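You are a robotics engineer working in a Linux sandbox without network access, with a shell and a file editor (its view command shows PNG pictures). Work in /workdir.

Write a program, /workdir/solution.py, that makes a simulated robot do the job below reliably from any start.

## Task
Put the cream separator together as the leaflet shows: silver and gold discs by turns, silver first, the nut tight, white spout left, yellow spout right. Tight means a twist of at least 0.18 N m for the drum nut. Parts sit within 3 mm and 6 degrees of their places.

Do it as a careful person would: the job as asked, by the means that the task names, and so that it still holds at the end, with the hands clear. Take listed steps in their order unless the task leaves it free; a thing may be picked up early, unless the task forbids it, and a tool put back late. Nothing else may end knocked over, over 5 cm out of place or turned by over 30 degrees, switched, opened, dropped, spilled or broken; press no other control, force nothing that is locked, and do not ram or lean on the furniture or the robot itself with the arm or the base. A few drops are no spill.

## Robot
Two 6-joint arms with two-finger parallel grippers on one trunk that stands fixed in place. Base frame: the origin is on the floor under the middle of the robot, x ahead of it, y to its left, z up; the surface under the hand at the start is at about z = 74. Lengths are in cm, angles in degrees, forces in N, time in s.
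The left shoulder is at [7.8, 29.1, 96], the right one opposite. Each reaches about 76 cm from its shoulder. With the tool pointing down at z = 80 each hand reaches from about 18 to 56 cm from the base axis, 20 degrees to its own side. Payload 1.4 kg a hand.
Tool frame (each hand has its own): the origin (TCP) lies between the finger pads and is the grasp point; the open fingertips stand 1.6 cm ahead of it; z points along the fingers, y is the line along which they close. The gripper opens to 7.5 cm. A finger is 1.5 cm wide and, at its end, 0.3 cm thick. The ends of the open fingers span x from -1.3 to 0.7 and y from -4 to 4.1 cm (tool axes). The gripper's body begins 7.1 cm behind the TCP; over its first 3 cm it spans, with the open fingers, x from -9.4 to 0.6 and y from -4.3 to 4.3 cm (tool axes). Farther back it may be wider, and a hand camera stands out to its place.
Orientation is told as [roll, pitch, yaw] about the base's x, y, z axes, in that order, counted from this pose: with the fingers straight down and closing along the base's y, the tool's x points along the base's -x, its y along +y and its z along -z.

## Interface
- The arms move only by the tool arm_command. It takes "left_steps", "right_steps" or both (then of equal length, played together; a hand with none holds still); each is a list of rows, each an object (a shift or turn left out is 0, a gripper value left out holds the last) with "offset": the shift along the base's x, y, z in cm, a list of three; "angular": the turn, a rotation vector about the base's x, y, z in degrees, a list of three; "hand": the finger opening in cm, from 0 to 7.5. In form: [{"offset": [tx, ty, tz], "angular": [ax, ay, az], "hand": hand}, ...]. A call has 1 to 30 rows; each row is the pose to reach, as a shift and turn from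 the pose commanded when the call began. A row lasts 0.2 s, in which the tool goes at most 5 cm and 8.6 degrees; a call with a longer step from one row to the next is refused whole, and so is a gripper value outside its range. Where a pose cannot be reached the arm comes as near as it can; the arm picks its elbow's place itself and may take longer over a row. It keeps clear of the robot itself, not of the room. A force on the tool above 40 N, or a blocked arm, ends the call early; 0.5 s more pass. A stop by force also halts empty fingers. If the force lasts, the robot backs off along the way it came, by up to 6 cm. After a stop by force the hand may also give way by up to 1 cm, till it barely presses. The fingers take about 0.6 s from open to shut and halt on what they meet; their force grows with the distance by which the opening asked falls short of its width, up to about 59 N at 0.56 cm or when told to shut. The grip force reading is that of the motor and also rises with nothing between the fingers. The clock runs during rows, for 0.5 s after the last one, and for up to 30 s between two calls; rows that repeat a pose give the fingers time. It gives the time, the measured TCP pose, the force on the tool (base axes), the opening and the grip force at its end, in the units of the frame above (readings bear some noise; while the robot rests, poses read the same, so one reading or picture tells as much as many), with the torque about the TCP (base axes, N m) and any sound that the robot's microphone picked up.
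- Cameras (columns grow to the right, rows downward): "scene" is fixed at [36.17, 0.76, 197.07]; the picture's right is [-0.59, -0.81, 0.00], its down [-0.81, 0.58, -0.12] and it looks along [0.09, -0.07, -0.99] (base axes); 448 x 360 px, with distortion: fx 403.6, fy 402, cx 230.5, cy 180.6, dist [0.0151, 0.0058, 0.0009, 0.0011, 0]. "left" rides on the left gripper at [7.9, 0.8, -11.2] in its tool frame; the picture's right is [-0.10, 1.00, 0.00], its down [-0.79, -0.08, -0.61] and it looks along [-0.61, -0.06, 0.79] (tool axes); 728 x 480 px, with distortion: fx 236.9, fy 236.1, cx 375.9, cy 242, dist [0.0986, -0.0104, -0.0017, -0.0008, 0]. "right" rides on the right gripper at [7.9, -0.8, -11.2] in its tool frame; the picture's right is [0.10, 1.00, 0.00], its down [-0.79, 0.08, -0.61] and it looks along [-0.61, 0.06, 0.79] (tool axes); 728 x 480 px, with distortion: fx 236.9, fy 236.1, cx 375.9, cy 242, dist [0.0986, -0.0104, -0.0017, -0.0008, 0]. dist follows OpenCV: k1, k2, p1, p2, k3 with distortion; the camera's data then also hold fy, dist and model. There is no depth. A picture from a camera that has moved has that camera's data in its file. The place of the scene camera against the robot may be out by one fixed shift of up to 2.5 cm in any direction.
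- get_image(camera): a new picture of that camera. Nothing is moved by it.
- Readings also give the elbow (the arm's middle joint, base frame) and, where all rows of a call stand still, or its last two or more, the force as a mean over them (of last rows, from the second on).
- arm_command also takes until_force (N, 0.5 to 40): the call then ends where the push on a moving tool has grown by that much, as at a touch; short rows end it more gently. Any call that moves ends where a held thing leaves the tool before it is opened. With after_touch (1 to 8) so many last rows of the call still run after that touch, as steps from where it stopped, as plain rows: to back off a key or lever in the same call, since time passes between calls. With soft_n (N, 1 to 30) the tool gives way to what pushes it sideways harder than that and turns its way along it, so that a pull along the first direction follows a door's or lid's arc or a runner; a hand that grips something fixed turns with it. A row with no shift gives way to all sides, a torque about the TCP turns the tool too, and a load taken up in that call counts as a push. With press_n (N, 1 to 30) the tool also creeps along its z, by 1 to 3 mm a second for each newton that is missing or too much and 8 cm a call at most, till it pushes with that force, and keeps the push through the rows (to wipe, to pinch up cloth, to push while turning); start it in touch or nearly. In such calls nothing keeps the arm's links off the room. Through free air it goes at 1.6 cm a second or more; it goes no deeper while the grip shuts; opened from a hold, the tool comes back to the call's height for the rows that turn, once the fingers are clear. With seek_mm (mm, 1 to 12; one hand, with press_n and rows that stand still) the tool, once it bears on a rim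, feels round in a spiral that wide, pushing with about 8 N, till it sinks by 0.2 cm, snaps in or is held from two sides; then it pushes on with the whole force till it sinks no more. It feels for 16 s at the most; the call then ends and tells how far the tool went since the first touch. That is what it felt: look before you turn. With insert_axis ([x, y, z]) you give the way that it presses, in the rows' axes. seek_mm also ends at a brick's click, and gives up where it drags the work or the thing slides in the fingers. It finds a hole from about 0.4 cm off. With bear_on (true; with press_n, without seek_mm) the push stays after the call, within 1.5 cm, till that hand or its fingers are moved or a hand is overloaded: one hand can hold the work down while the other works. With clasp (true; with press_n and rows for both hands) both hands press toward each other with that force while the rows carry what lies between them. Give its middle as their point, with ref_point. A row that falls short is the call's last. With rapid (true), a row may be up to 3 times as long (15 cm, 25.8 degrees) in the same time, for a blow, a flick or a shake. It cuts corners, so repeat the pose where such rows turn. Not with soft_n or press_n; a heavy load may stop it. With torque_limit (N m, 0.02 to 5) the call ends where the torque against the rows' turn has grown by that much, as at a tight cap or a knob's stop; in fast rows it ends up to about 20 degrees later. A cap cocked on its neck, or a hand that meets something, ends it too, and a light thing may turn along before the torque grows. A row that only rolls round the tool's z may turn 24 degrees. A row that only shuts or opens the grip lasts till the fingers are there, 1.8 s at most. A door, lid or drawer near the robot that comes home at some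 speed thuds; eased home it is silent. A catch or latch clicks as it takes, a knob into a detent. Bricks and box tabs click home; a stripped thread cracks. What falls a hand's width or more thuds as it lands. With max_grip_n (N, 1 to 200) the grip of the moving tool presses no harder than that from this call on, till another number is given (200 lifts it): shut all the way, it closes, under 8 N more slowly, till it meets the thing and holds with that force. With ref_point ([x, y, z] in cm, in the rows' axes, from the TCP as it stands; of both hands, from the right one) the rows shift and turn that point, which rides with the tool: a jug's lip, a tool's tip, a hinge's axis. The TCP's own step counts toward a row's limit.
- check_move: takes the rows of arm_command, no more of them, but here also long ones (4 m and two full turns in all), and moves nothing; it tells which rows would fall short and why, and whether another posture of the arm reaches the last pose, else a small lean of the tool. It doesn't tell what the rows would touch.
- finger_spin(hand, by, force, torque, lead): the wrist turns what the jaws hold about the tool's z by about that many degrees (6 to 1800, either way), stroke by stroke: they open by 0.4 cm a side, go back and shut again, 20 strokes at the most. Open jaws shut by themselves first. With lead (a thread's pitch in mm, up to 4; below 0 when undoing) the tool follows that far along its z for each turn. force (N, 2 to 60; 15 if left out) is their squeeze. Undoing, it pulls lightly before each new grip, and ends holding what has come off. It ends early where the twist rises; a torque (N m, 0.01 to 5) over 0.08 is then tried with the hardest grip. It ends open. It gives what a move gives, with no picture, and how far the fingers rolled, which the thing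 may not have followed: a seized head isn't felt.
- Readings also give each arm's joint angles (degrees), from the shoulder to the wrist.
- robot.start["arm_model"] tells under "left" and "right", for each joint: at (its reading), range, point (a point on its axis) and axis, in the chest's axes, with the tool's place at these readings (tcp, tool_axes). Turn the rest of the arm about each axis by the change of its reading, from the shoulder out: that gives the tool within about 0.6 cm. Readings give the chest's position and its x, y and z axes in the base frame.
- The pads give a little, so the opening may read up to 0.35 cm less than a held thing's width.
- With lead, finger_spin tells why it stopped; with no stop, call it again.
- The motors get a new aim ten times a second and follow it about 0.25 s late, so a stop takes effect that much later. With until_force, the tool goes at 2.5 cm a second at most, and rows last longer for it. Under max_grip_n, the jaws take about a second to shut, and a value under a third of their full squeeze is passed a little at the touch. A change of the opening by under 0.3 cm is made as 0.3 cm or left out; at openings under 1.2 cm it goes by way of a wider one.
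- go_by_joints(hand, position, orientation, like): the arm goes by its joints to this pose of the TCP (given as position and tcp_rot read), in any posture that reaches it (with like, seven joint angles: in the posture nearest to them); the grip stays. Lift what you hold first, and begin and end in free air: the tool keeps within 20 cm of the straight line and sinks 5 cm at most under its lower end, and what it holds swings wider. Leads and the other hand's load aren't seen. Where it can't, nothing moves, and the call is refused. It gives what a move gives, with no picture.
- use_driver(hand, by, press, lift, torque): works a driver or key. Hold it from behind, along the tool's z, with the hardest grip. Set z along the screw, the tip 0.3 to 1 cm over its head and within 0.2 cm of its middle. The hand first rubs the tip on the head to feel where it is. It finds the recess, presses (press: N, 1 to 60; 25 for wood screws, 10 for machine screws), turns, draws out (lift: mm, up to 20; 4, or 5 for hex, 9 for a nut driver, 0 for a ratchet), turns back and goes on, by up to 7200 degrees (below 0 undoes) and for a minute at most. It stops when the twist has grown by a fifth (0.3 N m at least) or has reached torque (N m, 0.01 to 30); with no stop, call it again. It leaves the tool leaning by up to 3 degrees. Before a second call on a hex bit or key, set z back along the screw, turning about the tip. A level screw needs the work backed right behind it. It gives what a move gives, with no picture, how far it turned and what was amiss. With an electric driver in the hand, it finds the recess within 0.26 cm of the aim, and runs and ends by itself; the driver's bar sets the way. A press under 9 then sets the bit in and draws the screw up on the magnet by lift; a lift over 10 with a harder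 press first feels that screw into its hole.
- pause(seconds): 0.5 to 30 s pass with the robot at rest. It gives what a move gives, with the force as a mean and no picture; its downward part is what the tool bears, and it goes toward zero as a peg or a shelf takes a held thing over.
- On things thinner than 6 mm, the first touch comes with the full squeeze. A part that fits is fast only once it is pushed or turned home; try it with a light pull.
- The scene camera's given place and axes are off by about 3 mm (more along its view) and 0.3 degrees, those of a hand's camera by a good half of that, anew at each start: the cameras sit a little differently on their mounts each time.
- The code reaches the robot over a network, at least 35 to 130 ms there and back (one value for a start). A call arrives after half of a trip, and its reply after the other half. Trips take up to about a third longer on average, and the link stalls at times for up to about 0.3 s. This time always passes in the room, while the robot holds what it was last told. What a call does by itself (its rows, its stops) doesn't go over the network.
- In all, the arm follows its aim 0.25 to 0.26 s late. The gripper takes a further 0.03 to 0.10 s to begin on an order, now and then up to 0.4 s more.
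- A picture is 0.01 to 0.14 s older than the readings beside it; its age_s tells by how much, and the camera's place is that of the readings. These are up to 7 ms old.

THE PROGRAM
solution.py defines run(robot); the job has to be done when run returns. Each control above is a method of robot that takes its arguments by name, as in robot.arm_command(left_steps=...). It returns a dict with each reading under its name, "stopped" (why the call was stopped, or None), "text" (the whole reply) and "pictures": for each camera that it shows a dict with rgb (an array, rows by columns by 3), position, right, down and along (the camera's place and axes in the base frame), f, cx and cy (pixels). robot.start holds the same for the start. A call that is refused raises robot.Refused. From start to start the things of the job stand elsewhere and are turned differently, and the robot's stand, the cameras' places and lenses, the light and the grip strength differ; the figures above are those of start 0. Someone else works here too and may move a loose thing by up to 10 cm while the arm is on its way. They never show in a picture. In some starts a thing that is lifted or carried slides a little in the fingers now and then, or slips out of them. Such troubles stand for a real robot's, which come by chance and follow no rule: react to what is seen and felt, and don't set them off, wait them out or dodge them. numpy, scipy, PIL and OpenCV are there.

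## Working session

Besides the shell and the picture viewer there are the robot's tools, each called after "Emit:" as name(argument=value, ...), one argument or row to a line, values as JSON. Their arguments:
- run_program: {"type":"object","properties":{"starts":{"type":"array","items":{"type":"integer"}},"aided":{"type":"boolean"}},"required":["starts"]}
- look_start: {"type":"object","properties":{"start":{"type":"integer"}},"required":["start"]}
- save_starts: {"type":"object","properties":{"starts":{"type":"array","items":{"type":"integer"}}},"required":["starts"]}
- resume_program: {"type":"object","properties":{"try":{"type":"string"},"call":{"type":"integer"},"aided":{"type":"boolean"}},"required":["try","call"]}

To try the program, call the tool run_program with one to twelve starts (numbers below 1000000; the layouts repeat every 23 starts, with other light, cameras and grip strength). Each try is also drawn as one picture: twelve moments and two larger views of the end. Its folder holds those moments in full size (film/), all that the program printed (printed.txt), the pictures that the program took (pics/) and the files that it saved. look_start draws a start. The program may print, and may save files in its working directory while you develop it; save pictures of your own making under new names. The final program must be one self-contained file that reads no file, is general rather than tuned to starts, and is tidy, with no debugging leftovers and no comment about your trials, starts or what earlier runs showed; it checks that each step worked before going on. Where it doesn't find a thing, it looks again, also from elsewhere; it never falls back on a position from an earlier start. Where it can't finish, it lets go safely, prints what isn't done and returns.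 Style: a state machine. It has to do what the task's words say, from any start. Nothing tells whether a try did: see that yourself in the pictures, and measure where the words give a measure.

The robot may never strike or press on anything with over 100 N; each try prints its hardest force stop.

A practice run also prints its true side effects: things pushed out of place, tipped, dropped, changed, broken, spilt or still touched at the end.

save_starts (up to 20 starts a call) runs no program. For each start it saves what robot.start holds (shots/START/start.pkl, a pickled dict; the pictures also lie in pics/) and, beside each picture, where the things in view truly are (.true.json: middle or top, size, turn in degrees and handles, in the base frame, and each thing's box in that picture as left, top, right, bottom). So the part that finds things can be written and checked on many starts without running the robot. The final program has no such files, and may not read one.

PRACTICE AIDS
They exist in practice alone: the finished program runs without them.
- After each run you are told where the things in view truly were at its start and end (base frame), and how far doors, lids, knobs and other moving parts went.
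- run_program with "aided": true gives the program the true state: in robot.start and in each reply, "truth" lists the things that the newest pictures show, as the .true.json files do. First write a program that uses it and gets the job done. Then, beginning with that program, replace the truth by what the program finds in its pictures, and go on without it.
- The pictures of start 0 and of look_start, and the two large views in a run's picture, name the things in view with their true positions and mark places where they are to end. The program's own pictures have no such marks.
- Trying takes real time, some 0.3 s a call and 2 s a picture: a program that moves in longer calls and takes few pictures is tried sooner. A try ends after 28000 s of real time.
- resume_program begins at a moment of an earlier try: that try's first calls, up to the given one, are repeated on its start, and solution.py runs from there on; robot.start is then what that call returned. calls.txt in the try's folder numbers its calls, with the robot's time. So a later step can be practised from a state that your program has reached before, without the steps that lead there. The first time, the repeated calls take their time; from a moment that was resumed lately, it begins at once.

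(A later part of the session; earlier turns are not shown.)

```bash
cd /workdir; ls; wc -l src/*.py; ls runs | tail -20; cat dev/mk.sh
```

```text
__pycache__
dev
old
pics
runs
shots
solution.py
src
start0
tmp
   114 src/00_head.py
   388 src/10_vision.py
   109 src/20_parts.py
   262 src/30_arm.py
   286 src/40_survey.py
   248 src/50_plan.py
   719 src/60_job.py
  2126 total
035_start4
035_start6
035_start7
036_start13
037_start13
038_start13
039_start13
040_start13
041_start15
041_start24
041_start3
041_start4
041_start6
041_start7
042_start26
042_start27
042_start29
042_start30
042_start36
042_start38
#!/bin/bash
# mk.sh 'python lines'
cat /workdir/src/*.py /workdir/dev/rec.py > /workdir/solution.py; echo "$1" >> /workdir/solution.py; python3 -m py_compile /workdir/solution.py
```

```bash
cd /workdir; cat src/00_head.py src/10_vision.py
```

```text
"""Assembles the cream separator: a state machine over look, pick, place and check steps."""
import copy
import itertools
from collections import Counter, namedtuple
from contextlib import suppress
from functools import cached_property

import cv2
import numpy as np
from scipy.ndimage import map_coordinates
from scipy.spatial.transform import Rotation

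UP = np.array([0.0, 0.0, 1.0])
TOOL_DOWN = np.diag([-1.0, 1.0, -1.0])


class Trouble(Exception):
    """A step did not go as planned."""


class NoWay(Trouble):
    """An arm can't get to a place; it hasn't set out."""


# ---------------------------------------------------------------- geometry

def unit(v):
    return v / np.linalg.norm(v, axis=-1, keepdims=True)


def cross(a, b):
    return np.array([a[1] * b[2] - a[2] * b[1], a[2] * b[0] - a[0] * b[2], a[0] * b[1] - a[1] * b[0]])


def turn(w):
    """Rotation matrix of a rotation vector (radians)."""
    return cv2.Rodrigues(np.asarray(w, float))[0]


def turn_vector(R):
    return Rotation.from_matrix(R).as_rotvec()


def squared_up(axes):
    """The rotation matrix whose columns come nearest to three axes."""
    u, _, v = np.linalg.svd(np.array(axes, float).T)
    return u @ v


def spin(degrees):
    return turn(UP * np.radians(degrees))


def turn_onto(a, b):
    """The shortest rotation that takes direction a to direction b."""
    w = cross(a, b)
    s = np.linalg.norm(w)
    return np.eye(3) if s < 1e-9 else turn(w / s * np.arctan2(s, a @ b))


def heading(v):
    return np.degrees(np.arctan2(v[1], v[0]))


def level(degrees):
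    return np.array([np.cos(np.radians(degrees)), np.sin(np.radians(degrees)), 0.0])


def wrap(degrees, period=360.0):
    return (degrees + period / 2) % period - period / 2


def angle_between(a, b):
    return np.degrees(np.arctan2(np.linalg.norm(cross(a, b)), a @ b))


def tool_axes(azimuth, tilt, roll=0.0):
    """The tool leaning from straight down toward an azimuth, then rolled about the fingers."""
    return Rotation.from_euler("zyz", [roll, -tilt, azimuth], degrees=True).as_matrix() @ TOOL_DOWN


class Pose:
    """A rigid placement: position p and rotation R."""

    def __init__(self, p=(0, 0, 0), R=None):
        self.p = np.array(p, float)
        self.R = np.eye(3) if R is None else np.array(R, float)

    def __mul__(self, other):
        return Pose(self.p + self.R @ other.p, self.R @ other.R)

    def __call__(self, points):
        return np.asarray(points, float) @ self.R.T + self.p

    def inverse(self):
        return Pose(-self.R.T @ self.p, self.R.T)

    def shifted(self, d):
        return Pose(self.p + np.asarray(d, float), self.R)

    def turned(self, R, about):
        return Pose(about + R @ (self.p - about), R @ self.R)

    def toward(self, other, share):
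        w = turn_vector(other.R @ self.R.T)
        return Pose(self.p + share * (other.p - self.p), turn(share * w) @ self.R)

    @property
    def axis(self):
        return self.R[:, 2]

    @property
    def yaw(self):
        return heading(self.R[:, 0])


# ---------------------------------------------------------------- pictures and edge fitting

# Outline of the left hand in its own picture, shut and wide open; the right hand is its mirror image.
FINGER_OUTLINES = np.array([
    [[[375, 209], [380, 225], [385, 330], [313, 330], [317, 300], [365, 238]],
     [[314, 214], [320, 228], [319, 360], [207, 328], [215, 313], [288, 243]]],
    [[[378, 209], [372, 222], [372, 330], [445, 330], [432, 287], [388, 237]],
     [[441, 203], [438, 215], [449, 330], [577, 330], [540, 292], [470, 238]]]], float)
PALM_OUTLINE = np.array([[205, 318], [585, 305], [585, 480], [205, 480]], float)


class View:
    """One picture with its lens and the pose of its camera (x right, y down, z along)."""

    def __init__(self, picture, hand=None, opening=None):
        self.rgb = np.ascontiguousarray(picture["rgb"])
        self.focal = np.array([picture["f"], picture.get("fy", picture["f"])], float)
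        self.centre = np.array([picture["cx"], picture["cy"]], float)
        self.dist = np.array(picture.get("dist", np.zeros(5)), float)
        self.pose = Pose(picture["position"], squared_up([picture["right"], picture["down"], picture["along"]]))
        self.size = np.array(self.rgb.shape[1::-1])
        self.white = max(float(np.percentile(self.rgb[::4, ::4, 1], 90)), 100.0)
        r, g, b = cv2.split(cv2.GaussianBlur(self.rgb.astype(np.float32), (0, 0), 0.5) / self.white)
        self.tone = cv2.merge([(r + g + b) / 3, 0.9 * (r - g), 0.7 * ((r + g) / 2 - b)])
        self.free = np.ones(self.rgb.shape[:2], np.uint8)
        if hand:
            for outline in [f[0] + opening / 7.5 * (f[1] - f[0]) for f in FINGER_OUTLINES] + [PALM_OUTLINE]:
                outline = outline if hand == "left" else outline * [-1, 1] + [2 * self.centre[0], 0]
                cv2.fillPoly(self.free, [np.round(outline).astype(np.int32)], 0)
            self.free = cv2.erode(self.free, np.ones((9, 9), np.uint8))
        self.free[:3], self.free[-3:], self.free[:, :3], self.free[:, -3:] = 0, 0, 0, 0
        self.likenesses = {}

    @cached_property
    def hues(self):
        """Logarithms of red to green, of blue to green and of the brightness."""
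        r, g, b = cv2.split(cv2.GaussianBlur(self.rgb.astype(np.float32), (0, 0), 1.0) + 4)
        return np.log(r / g), np.log(b / g), np.log((r + g + b) / 3 / self.white)

    @cached_property
    def grain(self):
        """At each pixel, the doubled direction of the edge there; its length tells how clear the edge is."""
        gx, gy = (cv2.Sobel(self.tone, cv2.CV_32F, *d, scale=1.5 / 8) for d in ((1, 0), (0, 1)))
        xx, xy, yy = (gx * gx).sum(2), (gx * gy).sum(2), (gy * gy).sum(2)
        energy = xx + yy + (0.07 * (self.tone[..., 0] + 0.2)) ** 2
        return cv2.GaussianBlur(np.dstack([xx - yy, 2 * xy]) / energy[..., None], (0, 0), 0.8)

    def likeness(self, colour):
        """How well each pixel keeps within a colour's three ranges of hues, from 0 to 1."""
        if colour not in self.likenesses:
            out = 1.0
            for hue, (low, high), soft in zip(self.hues, colour, (0.08, 0.12, 0.3)):
                out = out * np.clip(0.5 + np.minimum(hue - low, high - hue) / (2 * soft), 0, 1)
            self.likenesses[colour] = out.astype(np.float32)
        return self.likenesses[colour]

    def project(self, points):
        """Pixels of points in the base frame; what lies outside the lens's field gets a far pixel."""
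        c = (points - self.pose.p) @ self.pose.R
        depth = np.maximum(c[..., 2], 1e-3)
        x, y = c[..., 0] / depth, c[..., 1] / depth
        r2 = np.minimum(x * x + y * y, 4.0)
        k1, k2, p1, p2, k3 = self.dist
        k = 1 + r2 * (k1 + r2 * (k2 + r2 * k3))
        uv = np.stack([x * k + 2 * p1 * x * y + p2 * (r2 + 2 * x * x),
                       y * k + 2 * p2 * x * y + p1 * (r2 + 2 * y * y)], -1)
        return np.where(r2[..., None] < 4.0, uv * self.focal + self.centre, -1e3)

    def sees(self, pixels):
        i = np.clip(np.round(pixels).astype(int), 0, self.size - 1)
        return self.free[i[..., 1], i[..., 0]] > 0

    def pixel_size(self, point):
        """About how many centimetres a pixel spans at that point."""
        return max((point - self.pose.p) @ self.pose.axis, 4.0) / self.focal[0]

    @staticmethod
    def lookup(image, pixels):
        """Bilinear values of an image at an array of pixels of any shape."""
        flat = pixels.reshape(-1, 2)
        padded = np.zeros((len(flat) // 512 * 512 + 512, 2), np.float32)
        padded[:len(flat)] = flat
        out = cv2.remap(image, padded.reshape(-1, 512, 2), None, cv2.INTER_LINEAR, borderMode=cv2.BORDER_REPLICATE)
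        return out.reshape(len(padded), -1)[:len(flat)].reshape(pixels.shape[:-1] + image.shape[2:])

    def share(self, colour, points):
        """The mean likeness to a colour over the last axis of some points, and the part of them in sight."""
        pixels = self.project(points)
        seen = self.sees(pixels)
        return (self.lookup(self.likeness(colour), pixels) * seen).sum(-1) / (seen.sum(-1) + 1e-6), seen.mean(-1)

    def edge_peaks(self, pixels, normals, reach):
        """For each point: the offsets of the edges along its normal, and how telling each is (0 to 1)."""
        s = np.arange(-reach - 1.5, reach + 1.6, 0.5)
        line = pixels[:, None] + s[:, None] * normals[:, None]
        side = 1.2 * normals[:, None, ::-1] * [1, -1]
        tone = sum(self.lookup(self.tone, line + k * side) for k in (-1, 0, 1)) / 3
        step = np.linalg.norm(tone[:, 3:] - tone[:, :-3], axis=2)
        clear = self.sees(line)
        a, b, c = step[:, :-2], step[:, 1:-1], step[:, 2:]
        peak = (b > a) & (b >= c) & clear[:, 4:-1] & clear[:, 1:-4]
        offsets = (s[4:-1] + s[1:-4]) / 2 + 0.25 * (a - c) / np.minimum(a - 2 * b + c, -1e-6) * peak
        faint = 0.06 * ((tone[:, 4:-1, 0] + tone[:, 1:-4, 0]) / 2 + 0.2)
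        return offsets, peak * b * b / (b * b + faint * faint)

    def edge_score(self, points, tangents, weights):
        """How well edges through the points, along the tangents, fit the picture; sums over the last axis."""
        pixels = self.project(points)
        t = self.project(points + 0.02 * tangents) - pixels
        t /= np.linalg.norm(t, axis=-1, keepdims=True) + 1e-9
        facing = np.stack([t[..., 1] ** 2 - t[..., 0] ** 2, -2 * t[..., 0] * t[..., 1]], -1)
        weights = weights * self.sees(pixels)
        return (weights * (self.lookup(self.grain, pixels) * facing).sum(-1)).sum(-1), weights.sum(-1)


class Shape:
    """A body of revolution, by a closed profile of (radius, height, weight of the edge at that corner).

    Lines (start, end, weight) and rods (start, end, radius, weight) are what tells its turn about its axis."""

    def __init__(self, profile, colour=None, lines=(), rods=(), period=360.0):
        self.profile = np.array(profile, float)
        self.colour, self.period = colour, period
        self.lines = [(np.array(a, float), np.array(b, float), w) for a, b, w in lines]
        self.rods = [(np.array(a, float), np.array(b, float), r, w) for a, b, r, w in rods]
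        self.radius, self.height = self.profile[:, :2].max(0)
        self.middle = UP * self.height / 2
        self.extent = max([np.hypot(self.radius, self.height / 2)] + [np.linalg.norm(b - self.middle) + r for _, b, r, _ in self.rods])

    def skin(self, count):
        """Points spread evenly over the surface."""
        corners = self.profile[:, :2]
        areas = np.linalg.norm(np.diff(corners, axis=0), axis=1) * (corners[1:, 0] + corners[:-1, 0])
        edges = np.r_[0, np.cumsum(areas)] / areas.sum()
        r, z = (np.interp((np.arange(count) + 0.5) / count, edges, c) for c in corners.T)
        a = 2.39996 * np.arange(count)
        return np.c_[r * np.cos(a), r * np.sin(a), z]

    @cached_property
    def landmarks(self):
        """A few points that span the body."""
        return np.vstack([self.skin(14)] + [rod[:2] for rod in self.rods])

    @cached_property
    def balls(self):
        """Centres and radii of small balls that stand for the body when it is carried."""
        out = [np.c_[self.skin(160), np.zeros(160)]]
        out += [np.c_[np.linspace(a, b, 6), np.full(6, r)] for a, b, r, _ in self.rods]
        return np.vstack(out)

    @cached_property
    def distance_map(self):
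        solid = np.zeros((int(20 * (self.height + 4)), int(20 * (self.radius + 2))), np.uint8)
        cv2.fillPoly(solid, [np.round(20 * (self.profile[:, :2] + [0, 2])).astype(np.int32)], 1)
        return (cv2.distanceTransform(1 - solid, cv2.DIST_L2, 5) - cv2.distanceTransform(solid, cv2.DIST_L2, 5)) / 20

    def distance(self, points):
        """Signed distance of points in the body's frame from its surface."""
        place = np.stack([np.hypot(points[..., 0], points[..., 1]), points[..., 2] + 2], -1)
        inside = np.clip(place, 0, [self.radius + 1.9, self.height + 3.9])
        out = View.lookup(self.distance_map, 20 * inside) + 0.8 * np.linalg.norm(place - inside, axis=-1)
        for a, b, r, _ in self.rods:
            u = np.clip((points - a) @ (b - a) / ((b - a) @ (b - a)), 0, 1)
            out = np.minimum(out, np.linalg.norm(points - a - u[..., None] * (b - a), axis=-1) - r)
        return out

    def hides(self, eye, points):
        """Which points lie behind the body as seen from the eye (all in the body's frame)."""
        (r0, z0), (r1, z1) = self.profile[:, :2].T, np.roll(self.profile[:, :2], -1, 0).T
        z1 = np.where(abs(z1 - z0) < 1e-3, z0 + 1e-3, z1)
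        d = unit(eye - points)
        slope = (r1 - r0) / (z1 - z0)
        r = r0 + slope * (points[:, 2:] - z0)
        dr = slope * d[:, 2:]
        a = (d[:, :2] ** 2).sum(1)[:, None] - dr * dr
        b = (d[:, :2] * points[:, :2]).sum(1)[:, None] - r * dr
        c = (points[:, :2] ** 2).sum(1)[:, None] - r * r
        det = b * b - a * c
        root = np.sqrt(np.maximum(det, 0))
        far = np.linalg.norm(eye - points, axis=1)[:, None]
        hidden = np.zeros(len(points), bool)
        for sign in (-1, 1):
            t = (-b + sign * root) / np.where(abs(a) < 1e-9, 1e-9, a)
            u = (points[:, 2:] + t * d[:, 2:] - z0) / (z1 - z0)
            hidden |= ((det > 0) & (t > 0.08) & (t < far) & (u >= 0) & (u <= 1)).any(1)
        return hidden

    @staticmethod
    def stroke(a, b, weight, spacing, place=-1.0):
        n = int(np.clip(np.linalg.norm(b - a) / spacing, 2, 40))
        u = (np.arange(n)[:, None] + 0.5) / n
        return np.c_[a + u * (b - a), np.tile(np.r_[unit(b - a), weight], (n, 1)), place + u]

    def round_edges(self, eye, spacing):
        found = []
        far, bearing = np.hypot(eye[0], eye[1]), np.arctan2(eye[1], eye[0])
        for i, (r, z, weight) in enumerate(self.profile):
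            if weight > 0:
                n = int(np.clip(2 * np.pi * r / spacing, 12, 140))
                a = bearing + (np.arange(n) + 0.5) * 2 * np.pi / n
                c, s, one = np.cos(a), np.sin(a), np.ones(n)
                found.append(np.c_[r * c, r * s, z * one, -s, c, 0 * one, weight * one, i * one])
            r1, z1 = self.profile[(i + 1) % len(self.profile), :2]
            grazing = (r - (r1 - r) / (z1 - z) * (z - eye[2])) / (far + 1e-6) if z1 - z > 0.35 else 1.0
            if abs(grazing) < 0.97:
                for a in np.degrees(bearing + np.array([-1, 1]) * np.arccos(grazing)):
                    found.append(self.stroke(r * level(a) + z * UP, r1 * level(a) + z1 * UP, 1.0, spacing, i))
        return found

    def straight_edges(self, eye, spacing):
        found = [self.stroke(a, b, weight, spacing) for a, b, weight in self.lines]
        for a, b, r, weight in self.rods:
            side = r * unit(np.cross(b - a, eye - a))
            found += [self.stroke(a + k * side, b + k * side, weight, spacing) for k in (-1, 1) if weight]
        return found

    def outline(self, eye, spacing, round_edges=True, straight_edges=False):
        """Points, tangents, weights and profile places of the edges that show from the eye."""
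        found = np.vstack([np.zeros((0, 8))] + (self.round_edges(eye, spacing) if round_edges else [])
                          + (self.straight_edges(eye, spacing) if straight_edges else []))
        found = found[~self.hides(eye, found[:, :3] + 0.01 * unit(found[:, :3] * [1, 1, 0] + 1e-9))]
        return found[:, :3], found[:, 3:6], found[:, 6], found[:, 7]


class Trace:
    """A body's expected edges in one view, and the picture's edges near them."""

    def __init__(self, view, shape, pose, reach, hiders=(), turned=False):
        spacing = 4.0 * view.pixel_size(pose(shape.middle))
        local, tangents, weights, places = shape.outline(pose.inverse()(view.pose.p), spacing, True, turned)
        points = pose(local)
        pixels = view.project(points)
        along = view.project(pose(local + 0.02 * tangents)) - pixels
        keep = view.sees(pixels) & (np.linalg.norm(along, axis=1) > 0.016 / spacing)
        for other, other_pose in hiders:
            back = other_pose.inverse()
            keep[keep] = ~other.hides(back(view.pose.p), back(points[keep]))
        self.shown = weights[keep].sum() / (weights.sum() + 1e-9)
        self.points, self.pixels, self.weights, self.places = points[keep], pixels[keep], weights[keep], places[keep]
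        normals = unit(along[keep])[:, ::-1] * [1, -1]
        moved = view.project(self.points[:, None] + 0.01 * np.eye(3)) - self.pixels[:, None]
        self.slope = np.einsum("nij,nj->ni", moved, normals) / 0.01
        self.offsets, self.telling = view.edge_peaks(self.pixels, normals, reach)

    def jacobian(self, about):
        """Pixels along each normal per shift of the body and per turn of it about a point."""
        return np.c_[self.slope, np.cross(self.points - about, self.slope)]

    def pull(self, shift, blur):
        """Where the nearby edges draw each point, and how firmly."""
        w = self.telling * np.exp(-0.5 * ((self.offsets - shift[:, None]) / blur) ** 2)
        total = w.sum(1)
        return (w * self.offsets).sum(1) / (total + 1e-9), self.weights * total / (total + 0.25)

    def hits(self):
        """The weight of the expected edges that the picture shows."""
        return float(self.weights @ (self.telling * np.exp(-0.5 * (self.offsets / 0.8) ** 2)).max(1, initial=0))


def spread(across, up, lean, turn_=0.1):
    """Covariance of a pose from how far it may be off: level and upright (cm), lean and turn (degrees)."""
    return np.diag(np.r_[across, across, up, np.radians([lean, lean, turn_])] ** 2)


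def levered(doubt, lever):
    """The covariance of a pose at the end of a lever from the point to which a covariance refers."""
    slope = np.block([[np.eye(3), np.cross(lever, np.eye(3))], [np.zeros((3, 3)), np.eye(3)]])
    return slope @ doubt @ slope.T


BLURS = (2, 1.3, 0.9, 0.8)
WIDE_BLURS = (8, 5, 3.5, 2.5, 1.8, 1.3, 0.9, 0.8)


class Fit:
    """A rigid group of bodies [(shape, pose in the group)], moved from a guess onto the edges of one picture or more."""

    def __init__(self, view, group, guess, doubt, hiders=(), turned=False, blurs=BLURS, expected=None, more=()):
        self.view, self.more, self.group, self.hiders, self.turned, self.pose = view, more, group, list(hiders), turned, guess
        expected = expected or guess
        prior = np.linalg.inv(doubt)
        for blur in blurs:
            traces = self.trace(2.5 * blur + 0.5)
            slopes = [t.jacobian(self.pose.p) for t in traces]
            off = np.r_[self.pose.p - expected.p, turn_vector(self.pose.R @ expected.R.T)]
            trust = 1 / blur ** 2 / (1 + sum(t.weights.sum() for t in traces) / 150)
            step = np.zeros(6)
            for _ in range(4):
                self.information, pull = np.zeros((6, 6)), -prior @ off
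                for t, J in zip(traces, slopes):
                    aim, w = t.pull(J @ step, blur)
                    self.information += trust * J.T @ (J * w[:, None])
                    pull += trust * J.T @ (w * aim)
                step = np.linalg.solve(self.information + prior, pull)
            self.pose = Pose(self.pose.p + step[:3], turn(step[3:]) @ self.pose.R)
        self.doubt = np.linalg.inv(self.information + prior)
        self.traces = self.trace(2.0)
        self.weight = sum(t.weights.sum() for t in self.traces)
        self.match = sum(t.hits() for t in self.traces) / (self.weight + 5.0)
        self.shown = self.traces[0].shown

    def trace(self, reach):
        bodies = [(shape, self.pose * place) for shape, place in self.group]
        return [Trace(view, *body, reach, self.hiders + [b for b in bodies if b is not body], self.turned)
                for view in (self.view, *self.more) for body in bodies]


def best_fit(view, shape, guesses, doubt, hiders, blurs=BLURS, expected=None):
    """The best of a body's fits from some guesses; the first has a small lead."""
    fits = [Fit(view, [(shape, Pose())], guess, doubt, hiders, True, blurs, expected) for guess in guesses]
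    return max(fits, key=lambda fit: fit.match + 0.02 * (fit is fits[0]))


def turned_about(shape, pose):
    """A pose, and the same turned a little either way if that shows on the body."""
    return [pose] + [pose * Pose(R=spin(angle)) for angle in (-7, -3.5, 3.5, 7) if shape.lines]


def shift_scores(view, shape, pose, shifts, hiders):
    """For each of some small shifts of a body: how much of its outline a picture shows, and how much it could."""
    spacing = max(5 * view.pixel_size(pose(shape.middle)), 0.12 * shape.radius)
    local, tangents, weights, _ = shape.outline(pose.inverse()(view.pose.p), spacing)
    points, keep = pose(local), np.ones(len(local), bool)
    for other, other_pose in hiders:
        keep &= ~other.hides(other_pose.inverse()(view.pose.p), other_pose.inverse()(points))
    points, tangents, weights = points[keep], tangents[keep] @ pose.R.T, weights[keep]
    t = view.project(points + 0.02 * tangents) - view.project(points)
    t /= np.linalg.norm(t, axis=1, keepdims=True) + 1e-9
    facing = np.c_[t[:, 1] ** 2 - t[:, 0] ** 2, -2 * t[:, 0] * t[:, 1]]
    pixels = view.project(points + shifts[:, None])
    w = weights * view.sees(pixels)
    return np.array([(w * (view.lookup(view.grain, pixels) * facing).sum(2)).sum(1), w.sum(1) + 0.2 * weights.sum() + 1])


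def align(view, shape, pose, reach, depth, hiders=()):
    """The pose shifted across the line of sight and along it to where the edges fit best, and that score."""
    sight = unit(pose(shape.middle) - view.pose.p)
    size = view.pixel_size(pose(shape.middle))
    across = unit(np.cross(sight, view.pose.R[:, 1]))
    s = np.arange(-np.ceil(reach / size / 1.3), np.ceil(reach / size / 1.3) + 1) * size * 1.3
    shifts = (s[:, None, None] * across + s[None, :, None] * np.cross(sight, across)).reshape(-1, 3)
    shifts = shifts[np.linalg.norm(shifts, axis=1) < reach + size]
    stride = 1.5 * size * np.linalg.norm(pose.p - view.pose.p) / max(shape.radius, shape.height / 2)
    layers = stride * np.arange(-np.round(depth / stride), np.round(depth / stride) + 1)
    shifts = (shifts + layers[:, None, None] * sight).reshape(-1, 3)
    scores = np.concatenate([np.divide(*shift_scores(view, shape, pose, some, hiders)) for some in np.array_split(shifts, len(shifts) // 5000 + 1)])
    return pose.shifted(shifts[scores.argmax()]), scores.max()


def turn_scores(view, shape, pose, turns, hiders=()):
    """Evidence in one picture for each of some turns (degrees) of a body about its own axis."""
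    scores = []
    for angle in turns:
        turned = pose * Pose(R=spin(angle))
        local, tangents, weights, _ = shape.outline(turned.inverse()(view.pose.p), 0.3, False, True)
        points = turned(local)
        for other, other_pose in hiders:
            weights = weights * ~other.hides(other_pose.inverse()(view.pose.p), other_pose.inverse()(points))
        total, weight = view.edge_score(points, tangents @ turned.R.T, weights)
        scores.append(total - 0.15 * weight)
    return np.array(scores)


def colour_peaks(view, shape, rest, area, count):
    """The places in an area (x and y limits) where a body resting as given would best cover its colour."""
    step = float(np.clip(0.2 * shape.radius, 0.4, 0.9))
    x, y = np.meshgrid(np.arange(*area[0], step), np.arange(*area[1], step))
    places = np.stack([x, y, 0 * x], -1)
    middles = places + rest(shape.middle)
    near = view.sees(view.project(middles)) & (np.linalg.norm(middles - view.pose.p, axis=2) < 32 + 4 * shape.radius)
    score = np.zeros(x.shape, np.float32)
    score[near], seen = view.share(shape.colour, places[near][:, None] + rest(0.9 * (shape.skin(36) - shape.middle) + shape.middle))
    near[near] = (score[near] > 0.3) & (seen > 0.55)
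    score[~near] = 0
    skin = rest(shape.skin(36)) - rest(shape.middle)
    sight = unit(middles[near] - view.pose.p)[:, None]
    flat = skin - (skin * sight).sum(2, keepdims=True) * sight
    across = unit(np.cross(sight, UP))
    a = np.radians(np.arange(0, 360, 30))[:, None]
    ways = np.cos(a) * across + np.sin(a) * np.cross(sight, across)
    halo = ways * (np.einsum("nkj,nmj->nkm", ways, flat).max(2, keepdims=True) * 1.1 + 0.6)
    score[near] -= 0.6 * view.share(shape.colour, middles[near][:, None] + halo)[0]
    window = np.ones((2 * int(0.8 * shape.radius / step) + 1,) * 2, np.uint8)
    score += 1e-5 * np.random.default_rng(0).random(score.shape).astype(np.float32)
    peaks = np.argwhere((score == cv2.dilate(score, window)) & (score > 0.2))
    return [rest.shifted(places[i, j]) for i, j in sorted(peaks, key=lambda p: -score[p[0], p[1]])[:count]]
```

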